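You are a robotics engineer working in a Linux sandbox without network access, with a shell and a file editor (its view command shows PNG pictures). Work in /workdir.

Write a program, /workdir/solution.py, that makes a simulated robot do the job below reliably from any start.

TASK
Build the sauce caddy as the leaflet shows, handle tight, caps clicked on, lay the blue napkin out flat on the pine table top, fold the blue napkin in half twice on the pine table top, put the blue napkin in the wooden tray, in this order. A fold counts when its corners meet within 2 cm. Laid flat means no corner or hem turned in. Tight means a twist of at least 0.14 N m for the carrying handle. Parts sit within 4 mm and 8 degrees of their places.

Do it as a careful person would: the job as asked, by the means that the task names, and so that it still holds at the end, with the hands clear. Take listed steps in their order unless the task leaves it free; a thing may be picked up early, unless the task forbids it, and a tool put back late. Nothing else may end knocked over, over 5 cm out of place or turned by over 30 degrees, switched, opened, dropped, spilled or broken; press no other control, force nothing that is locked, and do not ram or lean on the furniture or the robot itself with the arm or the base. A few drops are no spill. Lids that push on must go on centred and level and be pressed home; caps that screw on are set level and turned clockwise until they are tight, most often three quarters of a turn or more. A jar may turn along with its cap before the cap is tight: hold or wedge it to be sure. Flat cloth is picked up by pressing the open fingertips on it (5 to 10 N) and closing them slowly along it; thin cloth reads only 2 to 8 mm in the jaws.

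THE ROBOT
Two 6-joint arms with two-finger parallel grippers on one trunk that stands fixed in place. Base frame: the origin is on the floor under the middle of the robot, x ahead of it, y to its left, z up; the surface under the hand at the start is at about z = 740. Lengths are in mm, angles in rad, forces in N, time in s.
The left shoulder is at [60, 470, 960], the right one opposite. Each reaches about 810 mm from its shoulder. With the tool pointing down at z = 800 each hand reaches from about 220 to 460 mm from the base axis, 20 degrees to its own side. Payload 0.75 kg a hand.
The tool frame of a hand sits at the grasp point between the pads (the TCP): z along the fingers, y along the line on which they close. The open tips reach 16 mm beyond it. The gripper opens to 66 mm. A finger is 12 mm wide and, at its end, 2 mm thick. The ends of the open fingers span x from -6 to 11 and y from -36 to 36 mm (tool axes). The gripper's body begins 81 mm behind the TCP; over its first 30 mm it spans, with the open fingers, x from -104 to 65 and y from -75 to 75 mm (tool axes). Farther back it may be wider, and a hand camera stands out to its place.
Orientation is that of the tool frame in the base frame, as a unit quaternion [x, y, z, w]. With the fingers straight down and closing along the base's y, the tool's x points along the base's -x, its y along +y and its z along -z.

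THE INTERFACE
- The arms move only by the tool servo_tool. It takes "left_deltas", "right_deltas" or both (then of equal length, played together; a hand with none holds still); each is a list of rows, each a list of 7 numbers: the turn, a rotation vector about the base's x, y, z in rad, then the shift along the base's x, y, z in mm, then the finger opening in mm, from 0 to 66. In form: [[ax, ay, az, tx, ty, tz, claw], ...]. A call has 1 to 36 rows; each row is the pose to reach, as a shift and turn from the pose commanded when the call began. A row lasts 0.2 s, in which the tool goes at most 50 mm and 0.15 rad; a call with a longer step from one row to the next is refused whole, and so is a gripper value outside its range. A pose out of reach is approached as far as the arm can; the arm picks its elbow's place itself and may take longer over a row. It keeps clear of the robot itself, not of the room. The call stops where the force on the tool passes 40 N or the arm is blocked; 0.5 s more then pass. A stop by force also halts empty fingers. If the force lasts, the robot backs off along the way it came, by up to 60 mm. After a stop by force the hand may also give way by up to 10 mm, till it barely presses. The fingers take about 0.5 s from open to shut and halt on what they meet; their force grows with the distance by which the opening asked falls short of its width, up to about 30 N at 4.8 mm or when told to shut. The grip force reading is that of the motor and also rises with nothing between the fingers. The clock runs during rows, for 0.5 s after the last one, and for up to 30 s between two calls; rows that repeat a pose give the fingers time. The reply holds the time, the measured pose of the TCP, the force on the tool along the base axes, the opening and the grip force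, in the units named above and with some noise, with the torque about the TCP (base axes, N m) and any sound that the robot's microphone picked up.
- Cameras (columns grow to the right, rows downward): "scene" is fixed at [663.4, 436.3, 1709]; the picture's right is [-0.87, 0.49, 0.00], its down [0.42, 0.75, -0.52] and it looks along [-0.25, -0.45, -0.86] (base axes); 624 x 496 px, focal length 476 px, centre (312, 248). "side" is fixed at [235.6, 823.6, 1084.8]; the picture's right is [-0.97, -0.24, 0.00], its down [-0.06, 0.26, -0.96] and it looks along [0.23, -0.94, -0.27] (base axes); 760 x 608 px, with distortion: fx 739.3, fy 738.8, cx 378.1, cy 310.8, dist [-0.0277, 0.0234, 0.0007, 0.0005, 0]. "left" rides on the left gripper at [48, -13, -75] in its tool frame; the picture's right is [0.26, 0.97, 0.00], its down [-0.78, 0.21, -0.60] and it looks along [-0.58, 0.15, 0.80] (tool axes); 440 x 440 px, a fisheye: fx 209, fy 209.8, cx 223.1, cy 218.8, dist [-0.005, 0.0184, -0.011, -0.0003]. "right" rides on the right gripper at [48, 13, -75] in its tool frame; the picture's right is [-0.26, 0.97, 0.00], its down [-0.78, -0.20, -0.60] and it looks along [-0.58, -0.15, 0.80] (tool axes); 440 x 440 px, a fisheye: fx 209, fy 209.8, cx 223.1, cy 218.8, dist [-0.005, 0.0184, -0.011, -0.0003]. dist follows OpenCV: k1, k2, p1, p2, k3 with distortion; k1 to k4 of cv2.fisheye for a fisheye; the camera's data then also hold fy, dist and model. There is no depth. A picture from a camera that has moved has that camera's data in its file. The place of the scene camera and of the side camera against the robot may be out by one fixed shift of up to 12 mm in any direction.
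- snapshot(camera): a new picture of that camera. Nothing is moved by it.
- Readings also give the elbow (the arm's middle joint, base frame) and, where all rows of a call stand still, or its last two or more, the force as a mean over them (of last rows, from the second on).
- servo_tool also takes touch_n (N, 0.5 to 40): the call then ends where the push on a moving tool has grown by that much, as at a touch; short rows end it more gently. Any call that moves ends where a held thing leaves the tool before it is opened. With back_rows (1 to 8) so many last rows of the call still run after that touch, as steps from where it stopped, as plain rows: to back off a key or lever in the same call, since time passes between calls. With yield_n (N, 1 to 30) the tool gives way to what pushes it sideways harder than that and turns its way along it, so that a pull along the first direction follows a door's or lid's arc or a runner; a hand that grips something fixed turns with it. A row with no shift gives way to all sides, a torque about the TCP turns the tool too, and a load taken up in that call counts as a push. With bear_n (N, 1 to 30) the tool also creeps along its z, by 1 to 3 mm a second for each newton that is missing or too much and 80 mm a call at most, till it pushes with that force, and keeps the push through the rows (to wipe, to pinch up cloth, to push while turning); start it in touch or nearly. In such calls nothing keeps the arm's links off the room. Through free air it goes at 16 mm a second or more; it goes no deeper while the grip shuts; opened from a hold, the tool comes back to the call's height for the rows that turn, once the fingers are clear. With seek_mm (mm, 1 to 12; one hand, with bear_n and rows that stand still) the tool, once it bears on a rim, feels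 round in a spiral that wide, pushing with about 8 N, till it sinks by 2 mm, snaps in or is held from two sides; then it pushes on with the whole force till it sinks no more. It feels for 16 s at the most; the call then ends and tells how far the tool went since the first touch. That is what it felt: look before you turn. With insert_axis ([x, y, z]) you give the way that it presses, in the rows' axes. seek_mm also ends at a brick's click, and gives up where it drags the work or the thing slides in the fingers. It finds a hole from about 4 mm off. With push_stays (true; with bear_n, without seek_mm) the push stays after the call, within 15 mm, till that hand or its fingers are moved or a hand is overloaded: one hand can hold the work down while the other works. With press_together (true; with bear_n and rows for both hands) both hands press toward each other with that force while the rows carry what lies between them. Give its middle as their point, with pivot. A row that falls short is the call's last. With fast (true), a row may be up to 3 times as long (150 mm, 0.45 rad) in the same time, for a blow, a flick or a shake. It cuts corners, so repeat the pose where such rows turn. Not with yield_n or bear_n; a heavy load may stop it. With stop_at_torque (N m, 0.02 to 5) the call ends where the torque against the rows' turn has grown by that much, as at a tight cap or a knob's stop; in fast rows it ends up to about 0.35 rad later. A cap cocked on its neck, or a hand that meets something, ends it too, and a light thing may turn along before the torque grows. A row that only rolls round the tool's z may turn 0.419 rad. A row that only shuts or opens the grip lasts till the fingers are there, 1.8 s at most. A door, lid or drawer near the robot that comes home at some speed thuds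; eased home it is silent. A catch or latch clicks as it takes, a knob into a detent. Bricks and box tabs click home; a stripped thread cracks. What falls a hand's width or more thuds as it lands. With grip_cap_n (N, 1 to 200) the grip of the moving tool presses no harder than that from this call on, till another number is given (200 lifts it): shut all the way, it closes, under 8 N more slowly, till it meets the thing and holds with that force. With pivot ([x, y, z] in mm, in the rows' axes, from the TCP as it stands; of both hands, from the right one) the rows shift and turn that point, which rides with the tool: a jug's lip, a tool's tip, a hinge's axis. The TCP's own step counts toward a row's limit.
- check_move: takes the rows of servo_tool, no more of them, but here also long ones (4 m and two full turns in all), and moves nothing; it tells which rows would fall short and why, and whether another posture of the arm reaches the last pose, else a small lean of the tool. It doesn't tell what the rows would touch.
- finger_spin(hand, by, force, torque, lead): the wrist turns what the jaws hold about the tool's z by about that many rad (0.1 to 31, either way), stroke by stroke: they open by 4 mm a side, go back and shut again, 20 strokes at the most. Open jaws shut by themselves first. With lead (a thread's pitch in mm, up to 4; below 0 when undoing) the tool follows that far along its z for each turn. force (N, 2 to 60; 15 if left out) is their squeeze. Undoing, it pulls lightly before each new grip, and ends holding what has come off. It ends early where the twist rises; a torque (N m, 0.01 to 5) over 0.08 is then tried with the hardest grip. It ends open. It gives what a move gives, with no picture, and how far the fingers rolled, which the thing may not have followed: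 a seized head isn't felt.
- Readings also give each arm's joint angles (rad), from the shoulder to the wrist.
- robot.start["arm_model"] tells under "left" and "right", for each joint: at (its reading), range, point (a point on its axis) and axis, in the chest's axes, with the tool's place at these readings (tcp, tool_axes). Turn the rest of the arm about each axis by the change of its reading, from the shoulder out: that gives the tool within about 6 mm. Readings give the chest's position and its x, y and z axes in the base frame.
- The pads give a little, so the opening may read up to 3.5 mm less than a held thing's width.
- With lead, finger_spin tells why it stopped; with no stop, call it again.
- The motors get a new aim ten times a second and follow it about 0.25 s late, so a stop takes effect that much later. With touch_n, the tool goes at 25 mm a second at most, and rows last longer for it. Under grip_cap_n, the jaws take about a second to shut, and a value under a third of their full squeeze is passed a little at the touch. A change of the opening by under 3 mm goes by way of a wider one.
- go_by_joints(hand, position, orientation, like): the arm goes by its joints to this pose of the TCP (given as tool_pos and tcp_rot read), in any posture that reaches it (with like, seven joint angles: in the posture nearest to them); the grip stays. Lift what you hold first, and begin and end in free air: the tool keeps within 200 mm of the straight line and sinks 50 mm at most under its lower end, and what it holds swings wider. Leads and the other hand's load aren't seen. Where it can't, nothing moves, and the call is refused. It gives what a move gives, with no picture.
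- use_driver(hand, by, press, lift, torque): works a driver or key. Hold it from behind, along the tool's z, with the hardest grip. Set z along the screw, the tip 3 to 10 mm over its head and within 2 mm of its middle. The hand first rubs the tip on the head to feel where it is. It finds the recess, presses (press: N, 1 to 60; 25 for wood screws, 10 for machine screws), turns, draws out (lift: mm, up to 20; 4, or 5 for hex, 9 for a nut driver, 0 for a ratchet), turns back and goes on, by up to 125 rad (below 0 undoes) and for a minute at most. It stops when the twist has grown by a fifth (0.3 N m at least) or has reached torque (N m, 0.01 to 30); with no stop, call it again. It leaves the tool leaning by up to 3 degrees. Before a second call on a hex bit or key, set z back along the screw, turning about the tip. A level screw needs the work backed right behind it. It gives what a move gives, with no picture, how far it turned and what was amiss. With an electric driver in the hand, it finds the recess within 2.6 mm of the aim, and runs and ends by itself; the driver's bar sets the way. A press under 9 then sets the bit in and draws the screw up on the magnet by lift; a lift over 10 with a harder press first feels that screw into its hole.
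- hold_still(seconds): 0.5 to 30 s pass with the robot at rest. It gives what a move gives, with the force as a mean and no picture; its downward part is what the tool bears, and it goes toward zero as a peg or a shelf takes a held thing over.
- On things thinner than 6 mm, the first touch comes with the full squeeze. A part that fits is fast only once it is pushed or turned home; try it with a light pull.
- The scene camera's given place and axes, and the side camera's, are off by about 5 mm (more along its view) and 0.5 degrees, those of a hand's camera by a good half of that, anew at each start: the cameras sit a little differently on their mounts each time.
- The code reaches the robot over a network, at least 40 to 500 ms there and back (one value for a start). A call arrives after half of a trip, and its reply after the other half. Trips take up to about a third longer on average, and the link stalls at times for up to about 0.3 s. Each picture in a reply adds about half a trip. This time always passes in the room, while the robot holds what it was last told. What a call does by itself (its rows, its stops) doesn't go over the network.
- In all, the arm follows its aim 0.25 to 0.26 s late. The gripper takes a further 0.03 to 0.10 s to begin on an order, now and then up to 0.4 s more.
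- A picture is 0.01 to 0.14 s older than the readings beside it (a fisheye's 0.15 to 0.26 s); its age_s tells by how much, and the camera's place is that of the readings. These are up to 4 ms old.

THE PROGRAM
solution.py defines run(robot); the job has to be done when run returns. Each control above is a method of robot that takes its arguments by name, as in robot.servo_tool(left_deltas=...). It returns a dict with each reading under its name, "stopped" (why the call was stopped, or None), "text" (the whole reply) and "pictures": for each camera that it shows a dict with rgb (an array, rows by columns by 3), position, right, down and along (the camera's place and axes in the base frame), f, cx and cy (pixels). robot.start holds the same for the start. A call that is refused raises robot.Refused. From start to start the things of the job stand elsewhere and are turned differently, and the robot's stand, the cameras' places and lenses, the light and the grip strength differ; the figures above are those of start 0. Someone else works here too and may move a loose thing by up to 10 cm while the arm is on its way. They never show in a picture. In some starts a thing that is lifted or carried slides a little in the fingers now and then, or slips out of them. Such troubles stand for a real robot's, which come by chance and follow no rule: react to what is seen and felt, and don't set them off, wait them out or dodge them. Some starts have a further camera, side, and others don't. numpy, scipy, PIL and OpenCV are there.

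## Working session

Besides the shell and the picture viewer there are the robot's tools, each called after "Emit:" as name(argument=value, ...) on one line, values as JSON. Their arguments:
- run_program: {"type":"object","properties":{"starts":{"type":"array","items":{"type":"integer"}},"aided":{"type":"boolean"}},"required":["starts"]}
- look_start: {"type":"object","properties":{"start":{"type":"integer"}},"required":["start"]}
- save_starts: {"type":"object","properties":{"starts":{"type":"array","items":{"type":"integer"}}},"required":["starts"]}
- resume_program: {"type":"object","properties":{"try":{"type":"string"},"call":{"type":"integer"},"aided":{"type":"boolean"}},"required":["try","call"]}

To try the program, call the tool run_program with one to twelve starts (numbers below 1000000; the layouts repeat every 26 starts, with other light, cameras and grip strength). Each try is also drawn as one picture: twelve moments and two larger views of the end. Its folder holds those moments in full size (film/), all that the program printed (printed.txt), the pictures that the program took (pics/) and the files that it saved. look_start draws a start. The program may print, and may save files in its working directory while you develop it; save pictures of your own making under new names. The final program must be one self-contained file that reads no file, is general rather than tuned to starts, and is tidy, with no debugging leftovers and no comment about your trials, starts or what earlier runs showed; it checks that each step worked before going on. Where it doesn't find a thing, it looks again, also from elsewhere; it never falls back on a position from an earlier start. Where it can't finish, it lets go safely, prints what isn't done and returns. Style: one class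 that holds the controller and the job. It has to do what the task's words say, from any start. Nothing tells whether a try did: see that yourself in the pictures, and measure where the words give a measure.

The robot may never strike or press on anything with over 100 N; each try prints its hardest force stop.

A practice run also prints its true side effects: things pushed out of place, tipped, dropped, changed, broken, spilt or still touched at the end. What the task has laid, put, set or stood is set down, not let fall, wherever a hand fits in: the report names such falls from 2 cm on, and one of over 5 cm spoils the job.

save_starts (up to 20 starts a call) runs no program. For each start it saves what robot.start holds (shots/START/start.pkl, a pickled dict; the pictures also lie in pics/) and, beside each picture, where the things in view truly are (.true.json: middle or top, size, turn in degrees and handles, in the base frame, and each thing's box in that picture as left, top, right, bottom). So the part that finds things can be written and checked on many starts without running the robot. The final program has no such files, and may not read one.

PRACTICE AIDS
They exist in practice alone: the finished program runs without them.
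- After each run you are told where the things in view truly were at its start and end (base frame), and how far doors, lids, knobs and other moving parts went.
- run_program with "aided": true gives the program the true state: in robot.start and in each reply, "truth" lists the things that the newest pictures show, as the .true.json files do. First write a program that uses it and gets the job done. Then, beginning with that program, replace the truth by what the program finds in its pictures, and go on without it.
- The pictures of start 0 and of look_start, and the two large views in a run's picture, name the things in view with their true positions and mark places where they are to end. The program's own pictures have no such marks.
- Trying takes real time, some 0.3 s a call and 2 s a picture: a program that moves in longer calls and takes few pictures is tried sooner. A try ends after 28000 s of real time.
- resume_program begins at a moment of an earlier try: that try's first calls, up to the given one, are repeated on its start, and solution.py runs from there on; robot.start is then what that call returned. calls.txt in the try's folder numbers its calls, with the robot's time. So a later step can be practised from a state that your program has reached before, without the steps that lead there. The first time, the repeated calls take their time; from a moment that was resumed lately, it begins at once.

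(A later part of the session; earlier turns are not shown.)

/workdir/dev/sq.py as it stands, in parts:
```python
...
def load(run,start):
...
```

```bash
cd /workdir/runs/094_start36; awk '$1>=262 && $1<=284' log.txt | cut -c1-240; cat printed.txt; cd /workdir/dev; python3 - <<'E'
import pickle,numpy as np
f=open('/workdir/runs/094_start36/rec.pkl','rb');n=-1
while True:
    name,k,r=pickle.load(f);n+=1
    if n>=275:
        h='left' if 'left_deltas' in k else 'right'
        if name=='servo_tool':print(n,h,np.round(k[h+'_deltas'][0],2),np.round(k[h+'_deltas'][-1],2),r[h+'_tool_pos'],r[h+'_tcp_rot'],r[h+'_ft_force'],r[h+'_finger_gap'],r[h+'_gripper_force'])
        else:print(n,k,[(t['name'],t['centre'],t.get('tilt')) for t in r.get('truth',[]) if 'red' in t['name'] or 'yellow' in t['name']])
    if n>284:break
E
```

```text
262 t611   measure caddy [354.3 487.5 740. ] d [0.1 0.2 0. ] axis [0. 0.] share 0.83 [T [354.0, 488.0] z[740.0, 780.0] tilt 0 yaw 90.0]
262 t611 = seated True gaps 40.9 65.8
262 t611 > fit (red cap,click_on)
262 t611 > route (red cap)
262 t611 = route (left,0.15,None) gaps 40.9 65.8
262 t611 > pick (left,red cap,0.15)
264 t616   measure red cap [482.6 410.  740. ] d [ 0.  -0.3 -0. ] axis [0. 0.] share 0.91 [T [482.0, 410.0] z[740.0, 772.0] tilt 0 yaw -103.0]
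265 t618   settle 1 [ 0.6 -0.1 -0.6] [ 0.2  0.1 -0.3]
266 t618   measure red cap [482.6 409.9 740. ] d [-0.  -0.1 -0. ] axis [-0.  0.] share 0.91 [T [482.0, 410.0] z[740.0, 772.0] tilt 0 yaw -103.0]
267 t620   settle 1 [-0.5 -0.7  0.5] [ 0.   0.3 -0.2]
270 t624   measure red cap [482.2 411.7 791.2] d [ 0.7  0.2 -0.8] axis [ 0.8 -0.2] share 0.77 [T [481.0, 411.0] z[792.0, 824.0] tilt 0 yaw -102.0]
270 t624 = pick True gaps 30.4 65.8
272 t629   measure red cap [319.2 451.8 871.8] d [ 0.2  0.2 -0.5] axis [-0.4  0.4] share 0.71 [T [319.0, 451.0] z[872.0, 904.0] tilt 0 yaw -69.0]
272 t629   measure caddy [353.1 488.6 740. ] d [-1.1  1.1  0. ] axis [0. 0.] share 0.73 [T [354.0, 488.0] z[740.0, 780.0] tilt 0 yaw 90.0]
273 t631   settle 1 [-0.6  0.1  0.8] [ 0.   0.1 -0. ]
274 t631   measure red cap [315.5 453.7 855.8] d [-0.  -0.  -0.1] axis [-0.4  0.2] share 0.64 [T [315.0, 453.0] z[856.0, 888.0] tilt 0 yaw -69.0]
274 t631   measure caddy [353.8 488.5 740. ] d [ 0.7 -0.2  0. ] axis [0. 0.] share 0.73 [T [354.0, 488.0] z[740.0, 780.0] tilt 0 yaw 90.0]
275 t633   settle 1 [-0.2 -0.2  1. ] [-0.  0. -0.]
275 t633 > lower (left,[317.0, 453.3, 834.0])
276 t635 = lower -0.03 gaps 30.4 65.8
277 t638   < servo_tool {'bear_n': 18}  ['heard: snap']
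277 t638   press (18, 8) {} moved [ 2.4 -0.2 -6.1] F [-4.5, 0.0, 19.6] gap 30.0 load-seat [ 2.8  0.3 -4.1]
278 t640   press (1, 8) {} moved [-2.3 -0.6  0.2] F [1.5, -0.1, -1.0] gap 29.7 load-seat [ 0.2 -0.3 -3.9]
278 t640 > seated (left,red cap)
281 t644   measure caddy [353.5 488.3 740. ] d [-0.3 -0.2  0. ] axis [0. 0.] share 0.59 [T [354.0, 488.0] z[740.0, 780.0] tilt 0 yaw 90.0]
281 t644 = seated True gaps 39.8 65.8
281 t644 BUILT
281 t644 > free_hands ()
281 t644 > give_up_hold ()
All done.
275 left [ 0.   -0.    0.    0.51 -0.06 -3.83  0.  ] [ 0.   -0.    0.    1.03 -0.12 -7.66  0.  ] [315.0, 450.9, 870.4] [-0.376, 0.923, 0.006, 0.079] [1.1, 0.0, 1.8] 30.4 21.9
276 left [ 0.   -0.    0.   -0.    0.07 -2.23  0.  ] [  0.    -0.     0.    -0.02   0.49 -14.85   0.  ] [315.1, 451.7, 855.5] [-0.381, 0.921, 0.005, 0.083] [0.1, 0.4, 1.3] 30.4 22.1
277 left [0. 0. 0. 0. 0. 0. 0.] [0. 0. 0. 0. 0. 0. 0.] [317.4, 451.5, 849.5] [-0.379, 0.921, 0.004, 0.089] [-4.5, 0.0, 19.6] 30.0 22.5
278 left [0. 0. 0. 0. 0. 0. 0.] [0. 0. 0. 0. 0. 0. 0.] [315.1, 450.9, 849.6] [-0.38, 0.921, 0.006, 0.084] [1.5, -0.1, -1.0] 29.7 21.9
279 left [ 0.   0.   0.   0.   0.   0.  39.7] [ 0.   0.   0.   0.   0.   0.  39.7] [314.8, 451.2, 849.5] [-0.38, 0.921, 0.006, 0.082] [-0.5, -0.6, 0.8] 39.8 0.1
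280 left [-0.00e+00 -3.00e-02 -0.00e+00  6.25e+00 -8.10e-01  1.35e+01  3.97e+01] [-0.00e+00 -3.00e-02 -0.00e+00  5.35e+00 -1.08e+00  6.36e+01  3.97e+01] [316.1, 450.8, 905.9] [-0.376, 0.923, 0.006, 0.085] [-0.9, -0.1, -2.2] 39.8 0.0
281 {'camera': 'left'} [('red squeeze bottle', [303.0, 457.0, 802.0], 25), ('yellow squeeze bottle', [317.0, 523.0, 795.0], 0), ('red nozzle cap', [282.0, 463.0, 850.0], 25), ('yellow nozzle cap', [317.0, 523.0, 848.0], 0)]
282 left [-0.00e+00  0.00e+00 -0.00e+00 -1.20e-01 -3.00e-02  7.12e+00  3.97e+01] [-2.0000e-02  1.4000e-01 -4.3000e-01 -2.7740e+01  1.5305e+02  1.5002e+02
  3.9700e+01] [290.3, 601.7, 1058.8] [-0.174, 0.985, -0.006, 0.018] [-1.3, -1.3, -2.5] 39.8 0.1
283 left [ 0.00e+00 -1.00e-02 -1.00e-02  2.92e+00 -1.35e+00 -2.70e-01  6.60e+01] [-2.8000e-01 -5.6000e-01 -1.6300e+00  8.3690e+01 -4.4823e+02 -5.5670e+01
  6.6000e+01] [374.5, 159.0, 1000.3] [0.591, 0.752, -0.188, 0.223] [-2.3, 1.4, -1.5] 66.1 0.0
284 {'camera': 'scene'} [('red squeeze bottle', [303.0, 457.0, 802.0], 25), ('yellow squeeze bottle', [317.0, 523.0, 795.0], 0), ('red nozzle cap', [282.0, 463.0, 850.0], 25), ('yellow nozzle cap', [317.0, 523.0, 848.0], 0)]
285 {'camera': 'left'} [('red squeeze bottle', [303.0, 457.0, 802.0], 25), ('yellow squeeze bottle', [317.0, 523.0, 795.0], 0), ('red nozzle cap', [282.0, 463.0, 850.0], 25), ('yellow nozzle cap', [317.0, 523.0, 848.0], 0)]
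```

```bash
cd /workdir/dev; python3 ov.py 94; python3 f2.py 94 | cut -c1-200
```

```text
27: A built@605 28% T 41% S 68% S 95% h 95% h 94%
     across@814#402 e15 [9.1 0.04]
     along@886#445 e15 ly0.00 e23 [5.1 0.03]
     into_tray@986#504 e29 [23.3 0.03] end@1046 real 1245
28: B SLIP SLIP built@787 24% T 44% S 97% h 97% h 97%
     across@950#453 e20 [9.2 0.02]
     along@1023#495 e20 ly0.00 LOST e199 [115.3 0.56] e199 
   shake T 36% S 79% S 97% h 97% h 97%
     across@1341#641 e98 end@1409 real 1602
29: B built@622 21% T 31% S 60% S 95% h 96% h 97%
     across@848#413 e61 [9.3 0.51] mend e12 [8.9 0.05]
     along@958#479 e13 ly0.12 e90 [5.1 0.34] mend e79 [7.2 0.24] 
   shake T 27% 27% 27% T T 62% S 78% S 94% h 97% h 97% end@1398 real 1756
30: A built@550 31% T 46% S 80% S 79% S 99% h 98% h 98%
     across@817#389 e55 [7.7 0.45] mend e3 [5.6 0.03]
     along@932#458 e3 ly0.19 LOST e211 [107.2 0.4] e211 
   shake T 58% S 69% S 96% h 96% h 95%
     across@1248#613 e19 [8.2 0.33] mend e20 [8.8 0.1]
     along@1360#680 e22 end@1388 real 1727
35: B built@542 20% T 35% S 79% S 83% h 85% h 85% S 98% h 99% h 99%
     across@943#466 e4 [7.0 0.06]
     along@1009#509 e4 ly0.19 e151 [11.9 0.48] mend e125 [14.6 0.84] 
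   shake T 27% T 25% 25% S 29% SLIP S 52% end@1402 real 1843
36: A built@644 21% T 44% S 86% h 87% h 87% S 97% h 98% h 97%
     across@956#414 e3 [7.3 0.03]
     along@1071#474 e5 ly0.00 e29 [10.0 0.05]
     into_tray@1190#535 e33 [15.5 0.17] end@1262 real 1453
41: A built@542 22% T 36% S 55% S 96% h 97% h 97%
     across@761#362 e15 [7.0 0.02]
     along@831#405 e16 ly0.40 e77 [5.5 0.42] mend e23 [4.0 0.03]
     into_tray@1022#500 e21 e21 [24.5 0.06] 
   shake T 31% T 29% T 28% S 45% S 93% end@1401 real 1807
44: B built@623 19% T 31% T 34% S SLIP 39% S 92% h 95% h 95% S 89% h 89% h 88% S 97% h 99% h 98%
     across@1146#552 e13 [7.3 0.03]
     along@1229#602 e13 ly0.00 e48 [15.1 0.35] mend e44 end@1406 real 1750
45: A built@584 23% T 37% 37% S 60% S 92% h 95% h 96%
     across@851#376 e59 [21.5 0.28] mend e29 [11.0 0.02]
     along@993#452 e30 ly0.00 LOST e195 [81.7 0.3] e195 
   shake T 46% S 85% h 85% h 88% S 93% h 92% h 95% S 96% end@1445 real 1782
46: A built@610 15% T T 47% T 36% T 38% T 42% T T 38% T T 37% 37% T 32% 32% T 46% 46% S 67% 67% T 39% T SLIP 41% T T 31% T 51% T 40% end@1395 real 1736
48: B SLIP built@685 21% T 53% S 71% S 97% h 96% h 94%
     across@942#392 e69 [6.8 0.17]
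     along@1026#433 e68 ly0.00 e135 [4.6 0.1]
     into_tray@1149#492 e138 [23.0 0.1] end@1223 real 1350
51: A built@724 20% T 40% S 61% S 96% h 94% h 95% S 96% h 95% h 95%
     across@1056#495 e19 [10.0 0.56] mend e18 [9.3 0.53] 
   shake T 24% 24% T 28% 28% T 29% 29% end@1399 real 1612
== 094_start27 fold_along
   view  (0,0,1) (-14,0,2) (277,-13,10) (286,-2,5) 
       AIM left [5.7 3.7 0. ] -6.6        LANDED[2.7, 0.9, -0.1, 0.058]       SHUT[-3.6, -11.8, 0.2, 0.199]
   lying (9,0,1) (-4,0,3) (266,-26,33) (265,-25,34) | (262,-22,31) (267,-121,6) g1.8 2.0
   down  (11,3,1) (-1,3,3) (29,-19,45) (28,-19,46) | (31,-14,43) (27,-117,43) g1.8 2.3
   open  (11,3,1) (-2,3,2) (-2,-17,4) (5,-7,9) | (32,-13,42) (27,-118,42) g29.8 29.6
   off   (0,24,1) (-13,26,2) (-17,8,4) (-12,20,5) | (3,-6,81) (3,-730,306) g56.1 29.6
== 094_start28 fold_along
   view  (0,0,1) (6,2,1) (288,13,1) (276,-4,1) 
       AIM left [-4.3  2.2  0. ] 1.0        LANDED[0.8, 1.0, -1.6, 0.061]       SHUT[-5.3, -11.0, -1.4, 0.19]
   lying (10,-2,1) (16,0,1) (271,-14,32) (270,-11,27) | (268,-16,32) (289,-109,7) g1.7 1.4
   view  (135,-235,1) (158,-65,1) (154,134,15) (163,-105,1) 
       AIM left [-0.7 11.9  0. ] -11.9        LANDED[1.2, -1.0, -1.5, 0.031]       SHUT[2.9, -18.8, -1.1, 0.208]
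       AIM left [ 4.3 12.7  0. ] -11.6        LANDED[0.5, 0.8, -1.2, 0.032]       SHUT[8.6, -10.9, -1.0, 0.192]
       AIM left [-0.8  1.7  0. ] -0.4    view  (306,-290,10) (304,-5,6) (13,6,4) (22,-283,1) 
   view  (308,-289,4) (310,-3,6) (17,8,4) (23,-283,1) 
== 094_start29 fold_along
   view  (0,0,1) (0,-4,2) (287,3,9) (292,-7,1) 
       AIM left [0.5 4.3 0. ] -3.5        LANDED[-0.9, 0.3, 1.4, 0.062]       SHUT[-6.7, -10.6, 1.5, 0.188]
   lying (8,-1,1) (8,-5,2) (274,-21,45) (289,-8,1) | (269,-20,32) (282,-116,6) g1.2 2.0
   down  (7,-1,1) (6,-5,1) (50,-16,67) (98,-12,6) | (53,-14,52) (55,-114,54) g1.4 1.8
   open  (6,-1,1) (5,-6,1) (15,0,1) (94,-14,5) | (50,-14,50) (54,-116,51) g30.1 29.4
   off   (-15,23,1) (-17,18,1) (-7,28,1) (72,2,4) | (15,-7,79) (12,-739,306) g56.3 29.4
   brushed (-19,20,1) (-21,16,1) (-11,26,1) (66,-5,4) | (11,457,305) (35,-101,76) g66.1 66.2
   mended (-39,6,0) (-40,2,1) (-32,13,0) (39,-7,4) | (-2,9,79) (10,-739,305) g61.9 62.2
       AIM left [1.8 3.  0. ] -0.2        LANDED[0.1, 0.9, -0.0, 0.024]       SHUT[14.4, -10.5, 0.1, 0.192]
       AIM left [-4.7  0.6  0. ] -0.4        LANDED[-1.0, 0.7, -1.8, 0.033]       SHUT[1.6, 13.8, -1.3, 0.198]
   view  (148,-119,1) (101,102,11) (123,-79,8) (124,-303,7) 
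       AIM left [-3.1  3.3  0. ] -4.0        LANDED[1.2, -1.0, -1.2, 0.031]       SHUT[19.5, -5.0, -0.9, 0.205]
       AIM left [1.9 0.2 0. ] -1.9    view  (291,-28,1) (11,6,3) (-6,-283,1) (280,-307,9) 
   view  (301,-25,1) (11,5,3) (-6,-283,1) (284,-306,6) 
== 094_start30 fold_along
   view  (0,0,1) (0,1,3) (294,-3,1) (297,-4,1) 
       AIM left [1.9 2.9 0. ] -3.4        LANDED[2.7, -0.4, 0.3, 0.058]       SHUT[-4.8, -13.1, 0.7, 0.199]
   lying (12,-7,1) (12,-7,3) (271,-25,32) (295,-15,1) | (276,-27,32) (281,-131,7) g1.3 1.7
   view  (87,-258,11) (169,-63,1) (151,93,9) (235,-60,1) 
   view  (87,-258,11) (169,-63,1) (151,93,9) (235,-60,1) 
       AIM left [4.5 7.5 0. ] -6.7        LANDED[2.0, -1.7, -1.1, 0.029]       SHUT[4.5, -19.4, -0.9, 0.206]
   view  (93,-251,11) (170,-79,1) (153,106,3) (165,-48,1) 
       AIM left [ 2.9 -0.9  0. ] 3.0        LANDED[-0.2, 0.6, -1.6, 0.03]       SHUT[17.9, -5.9, -1.4, 0.211]
       AIM left [0.8 3.8 0. ] -3.9    view  (-7,-299,10) (28,-19,1) (306,-55,1) (275,-332,5) 
   view  (-6,-299,10) (27,-19,1) (312,-52,1) (276,-331,1) 
== 094_start30 fold_along
   view  (1,-1,7) (292,-4,1) (290,-6,9) (20,9,13) 
== 094_start35 fold_along
   view  (0,0,1) (2,0,3) (287,-1,1) (291,-3,1) 
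       AIM left [0.  3.5 0. ] -2.6        LANDED[-1.7, 0.5, -0.7, 0.063]       SHUT[-7.1, -9.6, -0.5, 0.19]
   lying (9,-5,1) (11,-5,3) (265,-25,32) (284,-14,1) | (266,-26,32) (273,-132,12) g1.4 1.8
   down  (7,-5,1) (8,-5,3) (49,-20,50) (125,-107,7) | (50,-21,50) (52,-129,53) g1.3 1.8
   open  (7,-5,1) (7,-5,3) (32,-4,13) (121,-107,6) | (49,-20,48) (51,-130,51) g30.4 30.5
   off   (-3,2,1) (-3,3,3) (15,13,13) (113,-94,4) | (14,-13,79) (10,-743,304) g56.0 30.5
   view  (-3,2,1) (-3,3,3) (15,13,13) (113,-94,4) 
   brushed (-5,-2,1) (-6,-2,3) (13,9,12) (104,-93,3) | (10,452,305) (54,-117,78) g65.7 65.8
   mended (-19,-12,1) (-21,-13,3) (-3,2,12) (74,-95,3) | (13,4,79) (11,-743,304) g62.3 61.8
       AIM left [ 4.  -4.8  0. ] 6.2        LANDED[1.4, -1.6, 0.4, 0.027]       SHUT[14.3, -15.2, 0.1, 0.205]
       AIM left [ 22.6 -24.6   0. ] 33.0        AIM left [-1.9 -2.1  0. ] -2.9        LANDED[-0.3, -0.5, -0.1, 0.034]       SHUT[7.4, 9.1, 0.5, 0.205]
       AIM left [0.4 1.6 0. ] 1.5        LANDED[1.5, -2.6, -0.6, 0.048]       SHUT[10.9, 7.6, 0.1, 0.088]
       AIM left [7.2 7.1 0. ] -8.8        LANDED[1.8, -0.5, -0.4, 0.026]       SHUT[3.1, -16.1, -0.4, 0.201]
       AIM left [-6.9 -5.   0. ] -5.1        LANDED[1.1, -2.8, 3.5, 0.03]       SHUT[17.9, -10.5, 3.6, 0.192]
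   open  (246,-322,12) (126,-217,4) (256,40,1) (147,-72,1) | (286,13,7) (286,-307,7) g39.8 39.8
   view  (284,-324,12) (144,-207,4) (291,44,1) (157,-74,1) 
== 094_start36 fold_along
   view  (0,0,1) (2,0,4) (288,-7,10) (287,-7,5) 
       AIM left [ 2.3 -0.6  0. ] -1.3        LANDED[2.5, -1.9, -1.2, 0.058]       SHUT[-4.3, -14.0, -0.6, 0.197]
   lying (8,1,1) (10,1,4) (273,-32,42) (266,-26,38) | (270,-32,29) (270,-127,5) g2.2 2.2
   down  (4,0,1) (6,0,4) (33,-15,53) (38,-11,51) | (39,-16,42) (40,-116,42) g2.0 2.2
   open  (4,0,1) (5,0,2) (10,10,6) (27,11,9) | (38,-14,40) (39,-119,38) g30.2 30.4
   off   (-26,38,1) (-25,38,2) (-19,47,4) (0,50,8) | (11,-7,80) (34,-742,305) g55.8 30.4
== 094_start41 fold_along
   view  (0,0,1) (8,-5,12) (298,-9,12) (293,4,3) 
       AIM left [-2.7 -0.3  0. ] 2.2        LANDED[1.2, -1.5, -0.2, 0.06]       SHUT[-4.4, -12.7, 0.3, 0.192]
   lying (12,-5,1) (19,-10,13) (280,-24,50) (293,-3,10) | (277,-25,34) (287,-118,8) g1.8 2.1
   down  (8,-5,1) (11,-10,12) (38,-19,58) (89,-9,4) | (45,-21,43) (49,-119,42) g1.8 2.3
   open  (7,-4,1) (9,-9,8) (6,-16,6) (86,-5,4) | (44,-20,41) (48,-119,40) g29.8 30.1
   off   (-4,4,1) (-1,1,7) (-5,-1,7) (72,10,2) | (15,-13,80) (30,-739,304) g56.1 30.1
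   brushed (-9,3,1) (-7,1,8) (-11,-1,8) (29,15,6) | (29,457,305) (57,-116,77) g65.8 65.9
   mended (-51,-1,1) (-48,-3,8) (-52,-6,8) (-36,11,8) | (6,-7,77) (27,-739,307) g62.2 61.4
== 094_start44 fold_along
   view  (0,0,1) (4,-12,5) (290,-15,5) (290,-4,1) 
       AIM left [ 0.8 -0.1  0. ] -0.5        LANDED[2.3, -1.8, 0.4, 0.059]       SHUT[-2.8, -13.6, 0.4, 0.193]
   lying (9,0,1) (14,-12,4) (271,-27,46) (270,-28,35) | (270,-31,36) (275,-125,9) g2.1 1.4
   down  (12,4,1) (17,-9,4) (51,-14,57) (49,-17,47) | (48,-18,48) (37,-114,53) g2.0 1.4
   open  (12,4,1) (17,-8,3) (-2,-33,27) (32,-15,10) | (47,-16,46) (37,-116,50) g29.5 30.3
   off   (10,9,1) (14,-2,3) (-5,-29,27) (21,1,13) | (18,-6,83) (29,-742,306) g55.6 30.3
   brushed (11,6,1) (17,-5,3) (-2,-34,27) (26,3,12) | (29,453,303) (44,-117,76) g66.1 65.7
   mended (0,-18,1) (5,-31,3) (-7,-54,26) (15,-19,10) | (14,-3,79) (28,-741,305) g61.5 62.0
== 094_start45 fold_along
   view  (0,0,1) (7,15,14) (295,9,7) (277,-15,1) 
       AIM left [ 3.5 -1.7  0. ] -1.3        LANDED[6.8, -5.9, 0.6, 0.063]       SHUT[1.8, -14.5, 0.7, 0.189]
   lying (9,2,1) (18,18,14) (270,-8,27) (275,-20,1) | (275,-14,16) (288,-110,7) g1.7 1.5
   view  (110,-219,1) (102,-67,1) (111,127,23) (143,-69,6) 
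       AIM left [ 5.8 13.   0. ] -12.9        LANDED[0.8, 0.9, -1.5, 0.027]       SHUT[0.5, -17.2, -1.6, 0.206]
       AIM left [4.2 8.1 0. ] -7.8    view  (19,-316,13) (10,-38,14) (284,-13,12) (251,-247,1) 
   view  (19,-315,14) (10,-38,14) (285,-11,11) (257,-255,1) 
       AIM left [6.6 8.1 0. ] -10.4        LANDED[2.0, -0.8, 0.7, 0.033]       SHUT[-0.8, -11.9, 1.1, 0.199]
   view  (267,-260,14) (-3,-253,14) (-25,24,8) (237,-8,1) 
   view  (302,-268,9) (18,-250,15) (4,24,9) (268,-3,1) 
       AIM left [3.  1.3 0. ] 3.1        LANDED[3.1, -6.5, 1.7, 0.027]       SHUT[4.7, 2.6, 1.8, 0.191]
   open  (291,-281,1) (305,5,29) (35,54,1) (33,-214,12) | (291,17,4) (292,-268,5) g40.3 39.7
   view  (334,-274,1) (326,9,1) (38,27,1) (60,-240,12) 
== 094_start48 fold_along
   view  (0,0,6) (2,-68,10) (280,-57,3) (285,-4,6) 
       AIM left [-0.2  7.6  0. ] -5.4        LANDED[-1.1, -0.2, -1.2, 0.062]       SHUT[-6.5, -12.3, -1.1, 0.202]
   lying (12,-11,6) (15,-78,8) (284,-73,12) (264,-26,37) | (259,-27,33) (269,-133,11) g1.6 2.3
   down  (10,-11,6) (14,-78,9) (68,-133,13) (54,-24,54) | (52,-26,51) (53,-135,53) g1.6 2.1
   open  (10,-11,7) (13,-78,5) (67,-133,12) (23,-27,9) | (51,-26,50) (52,-136,51) g30.3 29.9
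   off   (11,-10,8) (14,-79,3) (68,-133,12) (21,-20,3) | (16,-17,79) (10,-748,304) g55.8 29.9
```

```bash
cd /workdir/dev; cat lt.py; python3 lt.py 84 85 86 87 88 89 90 91 92 93 94 2>&1 | cut -c1-200
```

```text
from replay import *
import re
for r in sys.argv[1:]:
 for d in sorted(glob.glob(f'/workdir/runs/{int(r):03d}_start*'),key=lambda d:int(d.split('start')[1])):
    step='';L=None
    for l in open(d+'/log.txt'):
        if m:=re.search(r'STEP (\w+)',l):step=m[1];info={}
        if step!='fold_along':continue
        if m:=re.search(r"^(\d+) .*(LANDED|SHUT) {'left': (\[.*?\])",l):info[m[2]]=eval(m[3]);info[m[2]+'n']=int(m[1])
        if m:=re.search(r'^(\d+) .*(?:HANG|NAP) (\w+) (\[\[.*?\]\])',l):
            C=np.array(eval(m[3]),float)
            if m[2]=='view':V=C;far=np.argsort(C[:,0])[2:];far=far[np.argsort(C[far,2])]
            if m[2]=='held':H=C;g=l.split(' g')[-1].strip()
            if m[2]=='up' and norm(V[far[0]]-V[far[1]])<32:
                L=L or records(d);n=info['LANDEDn'];j=DevJob.restore(Replay.__new__(Replay) if 0 else Record(start=dec(L[0][2])),d.split('/')[-1],n)
                o=''
                for k in (n,info['SHUTn']):
                    j.reading.update(L[k][2]);p,R=j.tool('left');f=j.fingertips('left');y=R[:,1]*np.sign(R[0,1]+R[1,1])
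                    rel=f-V[far[0]];o+=' out %.0f lat %.0f z %.1f tilt %.2f dip %.2f F%s M%.2f|'%(rel@y+j.gap('left')/2,rel@R[:,0],f[2]-740,R[2,0],-y[2],np.round(j.reading['left_ft_force']).astype(int),np.array(j.reading['left_moment'])@np.cross(y,UP))
                print(d[15:17],d[23:].rjust(3),'LOST' if C[far,2].min()<820 else '    ',V[far[0]].astype(int)-(0,0,740),(V[far[1]]-V[far[0]]).astype(int),o,g)
Traceback (most recent call last):
  File "/workdir/dev/lt.py", line 14, in <module>
    if m[2]=='up' and norm(V[far[0]]-V[far[1]])<32:
                           ^
NameError: name 'V' is not defined
```

```bash
cd /workdir/dev; python3 f2.py 92 93 | grep -v AIM | cut -c1-150; for r in 088 089 090 091 092 093; do grep -h -o "P.update(dict(A=.*\[key\])" ../runs/${r}_start8/solution.py | cut -c1-250; done
```

```text
== 092_start8 A
   view  (0,0,1) (-8,-14,3) (261,28,1) (291,-33,1) 
   down  (-3,-2,1) (-10,-15,1) (130,73,6) (31,9,24) | (16,-38,12) (9,-699,304) g1.6 65.8
   open  (-3,-2,2) (-10,-15,1) (130,74,6) (30,13,17) | (16,-38,11) (9,-699,305) g30.3 65.8
   off   (-3,-2,1) (-10,-15,1) (130,74,6) (29,13,16) | (-23,-38,102) (9,-699,305) g30.3 65.8
   view  (-3,-2,1) (-10,-15,1) (130,74,6) (29,13,16) 
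== 092_start34 B
   view  (0,0,1) (14,-1,2) (284,19,1) (289,10,1) 
   down  (8,4,2) (20,10,1) (71,-26,11) (144,20,3) | (38,-53,12) (14,-723,305) g2.0 65.8
   open  (7,3,2) (19,10,1) (71,-23,14) (143,19,2) | (36,-53,11) (14,-723,305) g29.7 65.8
   off   (7,3,1) (19,10,1) (-7,1,10) (143,19,3) | (-3,-53,103) (14,-723,305) g29.7 65.8
   view  (7,3,1) (19,10,1) (-7,1,10) (143,19,3) 
== 092_start60 A
   view  (0,0,1) (0,-9,7) (278,-16,16) (290,-6,1) 
   down  (19,-4,1) (32,-1,2) (32,-32,25) (43,-15,32) | (45,-49,13) (12,-739,305) g1.8 66.0
   open  (20,-4,1) (32,-1,2) (23,-30,23) (59,-27,41) | (45,-49,12) (12,-739,305) g29.6 66.0
   off   (20,-3,1) (32,-1,2) (15,-22,3) (28,-10,18) | (2,-50,102) (12,-739,305) g29.6 66.0
== 092_start216 A
   view  (0,0,1) (3,17,14) (271,16,1) (287,-7,1) 
   down  (11,1,1) (12,17,12) (73,-5,24) (190,37,1) | (35,-32,12) (5,-729,304) g1.6 66.0
   open  (11,1,1) (12,17,11) (75,7,27) (190,38,1) | (37,-33,12) (4,-729,305) g29.8 66.0
   off   (11,1,1) (12,17,11) (25,9,46) (190,38,1) | (-4,-32,101) (4,-729,305) g29.8 66.0
   view  (11,1,1) (12,17,11) (25,9,46) (190,38,1) 
== 092_start242 B
   view  (0,0,1) (3,-11,15) (274,-2,1) (289,-22,4) 
   down  (0,3,1) (3,-9,15) (18,-43,2) (51,-14,30) | (30,-71,12) (10,-749,305) g2.0 65.9
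   open  (2,2,1) (6,-9,16) (21,-43,2) (67,-20,34) | (30,-71,11) (10,-749,305) g30.5 65.9
   off   (2,2,1) (6,-8,16) (21,-42,2) (62,-21,42) | (-10,-71,102) (10,-749,305) g30.5 65.9
== 093_start8 A
   view  (0,0,6) (3,-23,11) (290,-51,13) (290,1,1) 
   down  (14,3,5) (18,-19,15) (20,-55,27) (77,-18,26) | (51,-30,30) (35,-101,30) g1.4 1.9
   open  (14,3,5) (18,-18,16) (7,-57,6) (57,-17,9) | (51,-30,30) (34,-102,27) g30.1 30.2
   off   (9,-3,5) (10,-26,15) (2,-70,6) (49,-24,5) | (27,-4,80) (16,-731,308) g55.8 56.5
== 093_start34 B
   view  (0,0,5) (-4,-1,4) (289,-5,2) (288,-2,1) 
   down  (12,-3,5) (6,-5,3) (48,-39,41) (50,-36,43) | (50,-35,41) (49,-134,40) g2.4 1.7
   open  (12,-4,5) (6,-5,3) (13,-26,15) (22,-23,7) | (50,-33,39) (49,-135,38) g30.6 30.0
   off   (-10,8,4) (-16,6,3) (-8,-14,13) (-3,0,5) | (15,-8,83) (10,-742,303) g55.8 56.4
== 093_start60 A
   view  (0,0,9) (18,-29,31) (262,-9,22) (288,12,2) 
   down  (7,-7,9) (27,-39,30) (111,-119,10) (41,-36,34) | (41,-33,32) (39,-141,29) g1.6 1.6
   open  (7,-7,9) (24,-41,29) (112,-119,10) (31,-30,38) | (43,-36,31) (38,-142,27) g30.2 29.6
   off   (-28,-51,9) (-12,-75,32) (88,-158,9) (-13,-64,31) | (13,-9,78) (8,-732,305) g56.3 55.8
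   view  (-28,-51,9) (-12,-75,32) (88,-158,9) (-13,-64,31) 
== 093_start86 B
   view  (0,0,7) (3,11,6) (293,1,1) (287,7,1) 
   down  (10,-7,7) (13,4,6) (47,-28,41) (147,-52,13) | (51,-26,40) (53,-125,40) g1.6 1.3
   open  (10,-7,7) (13,4,6) (24,-19,14) (147,-52,14) | (49,-26,39) (51,-126,38) g30.5 30.3
   off   (-1,-17,4) (2,-5,4) (14,-29,14) (133,-67,11) | (19,-2,81) (11,-730,304) g56.2 55.9
   view  (-1,-17,4) (2,-5,4) (14,-29,14) (133,-67,11) 
== 093_start112 A
   view  (0,0,1) (4,-54,19) (272,-64,10) (280,-12,1) 
   down  (9,-3,1) (11,-61,17) (10,-107,3) (38,-34,29) | (40,-33,30) (28,-135,28) g1.5 2.2
   open  (9,-2,1) (10,-60,16) (10,-107,2) (21,-29,17) | (40,-34,29) (29,-134,28) g29.7 30.4
   off   (9,-8,1) (0,-69,13) (-1,-117,2) (12,-45,15) | (16,-5,80) (6,-745,302) g56.2 55.8
== 093_start138 B
   view  (0,0,1) (8,-3,5) (281,-64,16) (289,1,1) 
   down  (13,-5,1) (21,-9,5) (66,-145,7) (51,-41,43) | (51,-40,39) (39,-140,42) g1.8 2.3
   open  (13,-5,1) (21,-9,5) (67,-145,6) (30,-23,10) | (50,-40,38) (38,-140,40) g30.4 29.6
   off   (10,0,1) (16,-5,5) (65,-142,6) (22,-15,4) | (19,-11,79) (8,-741,304) g56.4 55.6
== 093_start164 A
   view  (0,0,5) (2,-57,21) (271,-57,16) (285,-4,4) 
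   down  (15,-5,4) (17,-62,22) (79,-130,9) (48,-38,33) | (49,-38,29) (41,-138,30) g1.5 2.2
   open  (15,-5,4) (13,-66,15) (78,-130,6) (19,-28,7) | (49,-39,28) (42,-137,30) g29.8 29.6
   off   (17,-6,4) (13,-66,14) (80,-130,6) (18,-23,6) | (22,-14,79) (7,-742,305) g55.9 56.3
== 093_start190 B
   view  (0,0,1) (-6,-13,13) (282,-4,11) (289,8,4) 
   down  (11,-8,1) (6,-21,13) (51,-39,55) (51,-40,54) | (50,-42,40) (57,-137,44) g2.2 2.4
   open  (11,-7,1) (5,-20,12) (4,-42,6) (10,-27,9) | (50,-42,40) (57,-138,43) g30.0 29.6
   off   (-22,-47,1) (-28,-60,11) (-30,-82,6) (-24,-66,9) | (14,-17,79) (13,-744,303) g56.0 56.0
== 093_start216 A
   view  (0,0,1) (-19,-35,4) (250,-6,4) (259,46,5) 
   down  (15,-3,1) (-7,-37,4) (89,-100,8) (22,-18,42) | (26,-12,30) (27,-118,29) g1.7 1.8
   open  (15,-2,1) (-10,-37,3) (90,-101,8) (-3,-11,6) | (25,-13,29) (26,-118,26) g29.9 30.4
   off   (18,-1,1) (-9,-38,2) (93,-100,6) (-4,-1,6) | (-6,8,79) (-5,-703,304) g55.9 55.8
   view  (18,-1,1) (-9,-38,2) (93,-100,6) (-4,-1,6) 
== 093_start242 B
   view  (0,0,1) (0,-9,9) (291,-17,8) (292,0,4) 
   down  (10,2,1) (10,-6,10) (43,-38,42) (50,-28,45) | (50,-31,41) (46,-130,40) g2.0 1.9
   open  (10,2,1) (10,-6,9) (15,-33,11) (72,-17,10) | (50,-30,39) (45,-131,38) g30.0 30.0
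   off   (11,-1,1) (11,-9,9) (14,-35,11) (70,-20,8) | (21,-6,83) (13,-747,306) g56.2 56.0
== 093_start268 A
   view  (0,0,2) (-4,-31,3) (278,-25,17) (285,-8,4) 
   down  (7,0,2) (2,-31,4) (54,-112,6) (37,-39,28) | (36,-38,27) (22,-123,30) g1.5 1.9
   open  (7,0,3) (2,-31,4) (55,-112,7) (27,-29,31) | (36,-38,27) (22,-124,28) g30.4 30.6
   off   (-17,25,3) (-20,-9,3) (37,-86,5) (-13,14,9) | (13,-11,81) (5,-737,304) g55.8 56.2
== 093_start294 B
   view  (0,0,5) (2,-18,6) (290,-9,9) (290,-8,6) 
   down  (8,0,5) (10,-17,6) (55,-23,55) (52,-30,49) | (55,-28,40) (55,-132,40) g2.6 2.1
   open  (8,0,5) (8,-18,5) (8,-17,7) (24,-21,9) | (55,-26,38) (55,-133,38) g30.0 30.4
   off   (-8,-23,4) (-8,-41,5) (-8,-40,6) (5,-43,8) | (17,-2,79) (17,-744,306) g55.9 56.4
P.update(dict(A=dict(hems=(FAR,),bite1=35,bite2=42,high=55),B=dict(hems=(),iron=1,bite1=28,bite2=35,high=70))[key])
P.update(dict(A=dict(dip=.02,roll=.001,iron=1,beyond=12),B=dict())[key])
P.update(dict(A=dict(dip2=.04,bite2=35),B=dict(dip2=.06,bite2=29))[key])
P.update(dict(A=dict(wipe=0),B=dict(wipe=1))[key])
P.update(dict(A=dict(off1=45,off2=50),B=dict(off1=68,off2=68))[key])
P.update(dict(A=dict(drop=26,slack=(17,7),dip2=.06,roll2=.004),B=dict(drop=38,slack=(22,10),dip2=.08,roll2=.001))[key])
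```

```bash
cd /workdir/runs; ls -d 0[6-9]* | sed 's/_start.*//' | uniq -c | tr '\n' ' '; echo; for d in $(ls -d 0[5-9]*); do if grep -q "BODY='#resume" $d/solution.py; then echo $d $(grep -o "BODY='#resume [^\\]*" $d/solution.py) $(head -1 $d/log.txt | cut -c1-12) $(tail -1 $d/log.txt) $(stat -c %y $d/solution.py | cut -c12-19) $(stat -c %y $d/film.png | cut -c12-19); fi; done; grep -H "STEP fold_across" 093*/log.txt; cat ../dev/q3.py; sed -n 1,75p ../src/10_geometry.py
```

```text
      1 060       1 061       1 062       1 063       1 064       1 065       1 066       1 067       1 068       1 069       1 070       1 071       1 072       1 073       1 074       1 075       1 076      12 077       1 078      12 079      12 080       1 081       1 082       1 083       1 084       1 085       1 086       1 087      12 088      12 089      12 090      12 091      12 092      12 093      12 094 
054_start268 BODY='#resume 053_start268 145 149 t288 m 284 t509 END real 409 cpu 7 23:04:27 00:00:00
074_start216 BODY='#resume 064_start216 207 207 t390 > f 234 t438 END real 113 cpu 2 02:02:29 00:00:00
076_start216 BODY='#resume 064_start216 207 207 t390 > f 232 t440 END real 164 cpu 2 02:08:11 00:00:00
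093_start112/log.txt:199 t455 STEP fold_across A
093_start138/log.txt:218 t459 STEP fold_across B
093_start164/log.txt:209 t404 STEP fold_across A
093_start190/log.txt:191 t392 STEP fold_across B
093_start216/log.txt:216 t461 STEP fold_across A
093_start242/log.txt:178 t428 STEP fold_across B
093_start268/log.txt:170 t358 STEP fold_across A
093_start294/log.txt:205 t446 STEP fold_across B
093_start34/log.txt:230 t489 STEP fold_across B
093_start60/log.txt:181 t384 STEP fold_across A
093_start8/log.txt:240 t502 STEP fold_across A
093_start86/log.txt:160 t366 STEP fold_across B
from q import *
import sol
sol.cloth_at=lambda *a:np.zeros(1)
def F(n):
    j=fake('079_start8',n);j.measure_corners=lambda c:[0,0,0];j.look_past_arms=lambda n:0
    ap=j.follow
    def f(tr,*a,**k):
        print('      apart',round(min(999,j.apart(tr))),'clear',[int(j.clearance(h,t,30.).min()) for h,t in tr.items()],end=' ')
        return ap(tr,*a,**k)
    j.follow=f;return j
P['tilt']=.45
j=F(220);print(j.fold_across(box(250,540,-165,125)))
j=F(233);print(j.fold_along(box(250,540,-13,132)))

"""Builds the sauce caddy, then spreads the napkin, folds it twice and lays it in the tray.

Lengths are in mm and angles in rad. A pose is a position and a rotation matrix in the base
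frame. The arms and cameras are calibrated against the things on the table at the start, and
every thing is looked at again just before and after it is handled.
"""
from itertools import permutations, product
from types import SimpleNamespace as Record

import cv2
import numpy as np
from scipy.interpolate import CubicHermiteSpline
from scipy.ndimage import gaussian_filter1d, minimum_filter1d
from scipy.spatial import KDTree
from scipy.spatial.transform import Rotation

FAR, LEFT, UP = np.eye(3)
TABLE = 740.
GAMMA = 1.9

STEPS = ('build the sauce caddy', 'lay the napkin flat', 'fold it in half', 'fold it in half again',
         'put it in the tray')

# The robot.
HANDS = ('left', 'right')
SIDE = {'left': 1, 'right': -1}
OTHER = {'left': 'right', 'right': 'left'}
SHOULDER = {hand: np.array([60., 470. * SIDE[hand], 960.]) for hand in HANDS}
UPPER_ARM, CRANK, FOREARM, HAND_LENGTH = 305.94, 0.1974, 300., 199.7
JOINT_LOW = np.array([-2.9, -1.7, 0.52, -2.9, -1.7, -2.9])
JOINT_HIGH = np.array([2.9, 1.205, 2.9, 2.9, 2.08, 2.9])
STAND = np.array([162., 860.])  # The x and z of the upper front edge of the robot's body, with its margin.
WRIST_STIFFNESS = 16.  # N m for each rad.
OPEN, HOVER = 66., 55.
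FINGERTIP = np.array([3.7, 0., 16.])
TILTS = np.array([0, .15, .3, .45, .6, .7, .8, .9, 1., 1.2, 1.45, -.15, -.3, -.5])
# The inner and outer edge of the shut finger on the tool's +y side: (outward along y, tip, root).
FINGER_EDGES = [(-1, (-2.7, .15, 12), (-19.7, 5, -35)), (1, (9.35, 2.85, 12), (14.7, 14.65, -15))]
# The left hand's first views: its place, the spot it points at, its heading. The right mirrors it.
SURVEY = [(330, 540, 1090, 430, 440, -.3), (500, 600, 1040, 520, 420, -1.4),
          (540, 340, 1020, 530, 290, -2.2), (390, 380, 980, 400, 240, -.4),
          (320, 230, 1110, 450, 170, -.2), (400, 50, 1050, 500, -20, -.5),
          (410, 100, 990, 450, 190, 1.), (470, 310, 1010, 620, 300, 0.)]

# The things. Round ones are given by their outline, as (radius, height) from the foot up.
PROFILE = {
    'bottle': [(20.5, 0), (22.5, 2), (22.5, 72), (12, 83), (12, 93.5), (10.5, 95)],
    'cap': [(15.6, 0), (15.8, 14), (5, 15), (2.3, 32)],
    'salt': [(20.5, 0), (22.5, 2), (22.5, 69), (17, 74.5), (8, 76)],
    'handle': [(12, 0), (12, 12), (6, 13), (6, 114), (10, 114), (15, 120), (15, 136), (10, 142)],
}
CYLINDERS = {'bottle': [(22.5, 0, 78), (12, 78, 95)], 'cap': [(16, 0, 14), (5, 14, 32)],
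             'salt': [(22.5, 0, 76)], 'handle': [(12, 0, 12), (6, 12, 114), (15, 114, 142)]}
# Where each part is gripped: the height on it, that point's place in the tool frame, the width there.
GRASP = {'bottle': (90., (3, 0, 11), 24.), 'cap': (8., (3, 0, 11), 32.),
         'salt': (62., (3, 0, 9), 45.), 'handle': (128., (0, 0, 4), 30.)}
# The tilts at which fallen parts come to rest, and where they are gripped then.
FALLS = {'bottle': [1.571], 'cap': [1.571, 2.2], 'salt': [1.571], 'handle': [1.546]}
FALLEN_GRASP = {'bottle': (58., (3, 0, 6), 45.), 'cap': (8., (3, 0, 9), 32.),
                'salt': (56., (3, 0, 6), 45.), 'handle': (75., (3, 0, 7), 12.)}
CAP_TILTS = (-.6, .85)  # The tool's tilts at which it can set a cap on the table.
BOX = {'caddy': (68., 68., 28.), 'tray': (110., 110., 22.), 'table': (350., 700., 0.)}
WELL_OFFSET, WELL_RADIUS, WELL_FLOOR = 36., 23.4, 8.
CAP_SEAT = 84.
NAPKIN, FLAT, HALVED = 300., 289., 145.
LEAFLET_HALF, LEAFLET_LEAN, LEAFLET_HEIGHT, LEAFLET_DEPTH = 210., 152., 265., 193.
SAUCES = ('green', 'yellow', 'red')
# The leaflet's plan, seen from above with the caddy's brass plate toward -y.
WELL_OF = {'red': (-1, 1), 'yellow': (1, 1), 'green': (-1, -1), 'white': (1, -1)}


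# ---------------------------------------------------------------- geometry

def rot_x(angle):
    c, s = np.cos(angle), np.sin(angle)
```

```bash
cd /workdir/dev; python3 f1.py 93 94 | cut -c1-170; for s in 29 30 35 41; do grep -A14 "STEP fold_along" ../runs/094_start$s/log.txt >/dev/null; awk '/STEP fold_along/{f=1} f&&/HANG (held|lying)|NAP view/{print} /HANG lying/{exit}' ../runs/094_start$s/log.txt | cut -c1-190; done
```

```text
93 8 L  bite(9,20) T(36,28,26) down(38,23,39) open(27,10,36) wiped(44,-4,11) off(50,-4,13) z1 1.0
93 8 R  bite(6,7) T(32,17,28) down(32,20,16) open(32,11,16) wiped(22,-1,4) off(23,5,10) z1 6.0
93 34 L  bite(16,23) T(46,14,38) down(43,18,44) open(9,3,2) wiped(9,3,2) off(2,0,2) z1 1.0
93 34 R  bite(14,18) T(30,31,39) down(25,36,46) open(0,4,7) wiped(0,4,7) off(2,-4,4) z1 5.0
93 60 L  bite(20,19) T(35,31,26) down(35,33,29) open(35,21,23) wiped(28,23,22) off(18,23,21) z1 2.0
93 60 R  bite(18,25) T(27,21,26) down(31,18,25) open(24,3,33) wiped(28,7,33) off(28,18,31) z1 9.0
93 86 L  bite(10,20) T(49,22,38) down(52,14,52) open(11,-6,1) wiped(11,-6,1) off(4,-5,1) z1 1.0
93 86 R  bite(14,16) T(37,26,36) down(37,25,36) open(-9,0,6) wiped(-9,0,6) off(-11,1,6) z1 7.0
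93 112 L  bite(10,20) T(16,30,26) down(19,25,27) open(14,30,30) wiped(44,15,16) off(49,14,12) z1 1.0
93 112 R  bite(5,20) T(40,11,27) down(39,9,28) open(47,-1,19) wiped(47,-1,19) off(56,-1,19) z1 1.0
93 138 L  bite(12,18) T(42,22,37) down(45,20,54) open(61,0,23) wiped(61,0,23) off(62,7,20) z1 1.0
93 138 R  bite(15,17) T(38,28,39) down(39,25,57) open(31,10,41) wiped(20,8,38) off(4,7,5) z1 1.0
93 164 L  bite(16,17) T(33,26,26) down(31,29,24) open(45,19,21) wiped(50,13,19) off(53,12,17) z1 3.0
93 164 R  bite(19,16) T(37,24,26) down(33,27,18) open(52,15,26) wiped(52,15,26) off(56,5,21) z1 4.0
93 190 L  bite(13,19) T(35,31,38) down(33,35,45) open(24,16,12) wiped(24,16,12) off(11,8,10) z1 3.0
93 190 R  bite(14,20) T(39,25,38) down(37,26,37) open(21,1,19) wiped(21,1,19) off(13,-6,13) z1 1.0
93 216 L  bite(14,21) T(40,16,27) down(38,20,29) open(48,13,14) wiped(51,7,5) off(52,7,4) z1 5.0
93 216 R  bite(24,16) T(15,-1,25) down(12,0,23) open(23,-9,32) wiped(26,-11,32) off(38,-17,4) z1 1.0
93 242 L  bite(9,23) T(40,31,39) down(40,29,46) open(25,13,10) wiped(25,13,10) off(14,2,8) z1 4.0
93 242 R  bite(14,20) T(40,29,38) down(38,31,35) open(13,8,12) wiped(13,8,12) off(9,1,9) z1 1.0
93 268 L  bite(15,16) T(42,18,25) down(40,23,31) open(33,8,28) wiped(29,7,26) off(15,5,16) z1 2.0
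93 268 R  bite(18,23) T(38,23,26) down(35,21,26) open(34,16,40) wiped(32,15,40) off(33,-1,3) z1 2.0
93 294 L  bite(16,16) T(26,21,39) down(23,24,49) open(-4,0,14) wiped(-4,0,14) off(1,0,9) z1 6.0
93 294 R  bite(15,22) T(47,25,38) down(47,24,58) open(19,2,5) wiped(19,2,5) off(18,-1,6) z1 5.0
94 27 L  bite(21,16) T(32,28,39) down(32,34,37) open(18,18,11) wiped(18,18,11) off(11,9,9) z1 4.0
94 27 R  bite(20,22) T(39,23,39) down(30,23,58) open(26,-7,44) wiped(1,-10,1) off(1,-14,2) z1 1.0
94 28 L  bite(19,22) T(24,14,49) down(26,10,68) open(-12,-10,1) wiped(-12,-10,1) off(-17,-12,1) z1 1.0
94 28 R  bite(19,13) T(36,28,49) down(37,29,61) open(3,10,2) wiped(3,10,2) off(-2,6,1) z1 1.0
94 28 L  bite(24,19) T(40,29,48) down(37,32,61) open(46,33,46) wiped(97,-2,8) off(98,4,6) z1 5.0
94 28 R  bite(21,14) T(36,25,46) down(45,17,55) open(39,17,55) wiped(64,0,3) off(66,-1,2) z1 1.0
94 29 L  bite(21,17) T(33,34,49) down(31,36,46) open(13,22,24) wiped(13,22,24) off(-10,17,12) z1 1.0
94 29 R  bite(18,19) T(43,19,48) down(43,20,67) open(51,-4,25) wiped(51,-4,25) off(58,-3,22) z1 1.0
94 30 L  bite(15,19) T(36,27,39) down(26,29,56) open(27,15,41) wiped(7,13,33) off(4,13,28) z1 1.0
94 30 R  bite(15,18) T(39,26,40) down(30,24,59) open(37,11,38) wiped(37,11,38) off(53,0,16) z1 1.0
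94 30 L  bite(20,14) T(37,30,40) down(33,32,39) open(25,17,24) wiped(24,17,24) off(3,8,9) z1 1.0
94 30 R  bite(16,20) T(36,22,40) down(25,30,46) open(25,15,44) wiped(26,15,44) off(-4,17,15) z1 7.0
94 35 L  bite(16,22) T(39,30,46) down(36,33,67) open(0,3,2) wiped(0,3,2) off(-1,4,1) z1 1.0
94 35 R  bite(20,17) T(33,27,46) down(31,29,43) open(2,2,7) wiped(2,2,7) off(0,1,3) z1 1.0
94 36 L  bite(32,47) T(43,35,39) down(42,36,37) open(-1,0,14) wiped(-1,0,14) off(-1,-1,9) z1 6.0
94 36 R  bite(15,21) T(29,30,39) down(22,32,51) open(-2,6,10) wiped(-2,6,10) off(-1,1,3) z1 1.0
94 41 L  bite(18,21) T(35,23,40) down(35,25,39) open(21,2,18) wiped(21,2,18) off(11,-5,12) z1 2.0
94 41 R  bite(22,15) T(32,27,41) down(30,32,38) open(8,11,15) wiped(8,11,15) off(4,7,13) z1 1.0
94 44 L  bite(15,39) T(42,36,46) down(44,33,46) open(12,6,8) wiped(12,6,8) off(12,1,5) z1 1.0
94 44 R  bite(21,15) T(44,18,47) down(46,19,68) open(18,-3,5) wiped(18,-3,5) off(12,3,5) z1 1.0
94 45 L  bite(31,25) T(25,20,35) down(26,17,35) open(50,4,32) wiped(50,4,32) off(56,-13,10) z1 1.0
94 45 R  bite(15,24) T(41,28,40) down(58,24,35) open(58,4,3) wiped(58,4,3) off(59,3,4) z1 1.0
94 48 L  bite(26,17) T(37,30,47) down(37,31,45) open(48,9,3) wiped(48,9,3) off(51,7,3) z1 5.0
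94 48 R  bite(26,16) T(40,19,47) down(42,23,46) open(65,-3,12) wiped(65,-3,12) off(69,0,8) z1 6.0
94 51 L  bite(43,44) T(51,34,40) down(56,31,40) open(28,12,29) wiped(28,12,29) off(3,1,14) z1 9.0
94 51 R  bite(20,23) T(35,28,40) down(41,26,39) open(7,22,9) wiped(7,22,9) off(1,18,11) z1 4.0
491 t986 NAP view [[564, 134, 741], [559, 144, 749], [272, 137, 742], [272, 141, 741]] open 48 755.0 [('10', 14), ('32', 4)]
503 t1004 HANG held [[559, 134, 741], [546, 120, 766], [280, 136, 742], [280, 140, 741]] [('10', 31), ('32', 4)] tips [541. 121. 753.] [555.  25. 746.] span 97.6 Fy -3.0 3.9 g 1.2 2.0
506 t1006 HANG lying [[561, 133, 741], [546, 120, 785], [280, 136, 742], [280, 140, 741]] [('10', 48), ('32', 4)] tips [541. 121. 772.] [554.  25. 746.] span 100.8 Fy -0.3 3.3 g 1.2 2.0
471 t962 NAP view [[244, 143, 743], [538, 139, 741], [541, 138, 741], [244, 142, 741]] open 51 746.0 [('21', 3), ('30', 2)]
484 t981 HANG held [[256, 135, 743], [516, 117, 754], [523, 118, 741], [256, 135, 741]] [('21', 15), ('30', 2)] tips [521. 115. 754.] [525.  11. 747.] span 103.8 Fy -3.8 4.2 g 1.3 1.7
487 t982 HANG lying [[256, 135, 743], [515, 117, 772], [539, 127, 741], [256, 135, 741]] [('21', 40), ('30', 2)] tips [520. 115. 772.] [525.  11. 747.] span 106.8 Fy -0.9 3.9 g 1.3 1.7
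522 t1038 NAP view [[276, 146, 743], [561, 145, 741], [565, 143, 741], [274, 146, 741]] open 50 747.0 [('21', 4), ('30', 3)]
535 t1056 HANG held [[285, 141, 743], [538, 122, 752], [555, 133, 741], [283, 141, 741]] [('21', 23), ('30', 3)] tips [539. 120. 752.] [548.  14. 752.] span 106.4 Fy -0.7 4.0 g 1.4 1.8
538 t1058 HANG lying [[285, 141, 743], [539, 121, 772], [558, 132, 741], [283, 141, 741]] [('21', 38), ('30', 3)] tips [540. 120. 772.] [547.  14. 752.] span 108.0 Fy -1.6 3.8 g 1.4 1.8
418 t860 NAP view [[264, 136, 752], [256, 141, 741], [549, 145, 743], [554, 132, 752]] open 50 754.0 [('10', 14), ('32', 17)]
430 t880 HANG held [[275, 131, 753], [268, 136, 741], [548, 138, 751], [538, 117, 770]] [('10', 15), ('32', 30)] tips [535. 116. 754.] [543.  23. 747.] span 93.6 Fy -3.8 4.6 g 1.8 2.1
433 t882 HANG lying [[275, 131, 753], [268, 136, 741], [549, 138, 750], [536, 117, 790]] [('10', 15), ('32', 47)] tips [533. 116. 774.] [543.  23. 748.] span 97.2 Fy -3.8 3.8 g 1.8 2.1
```

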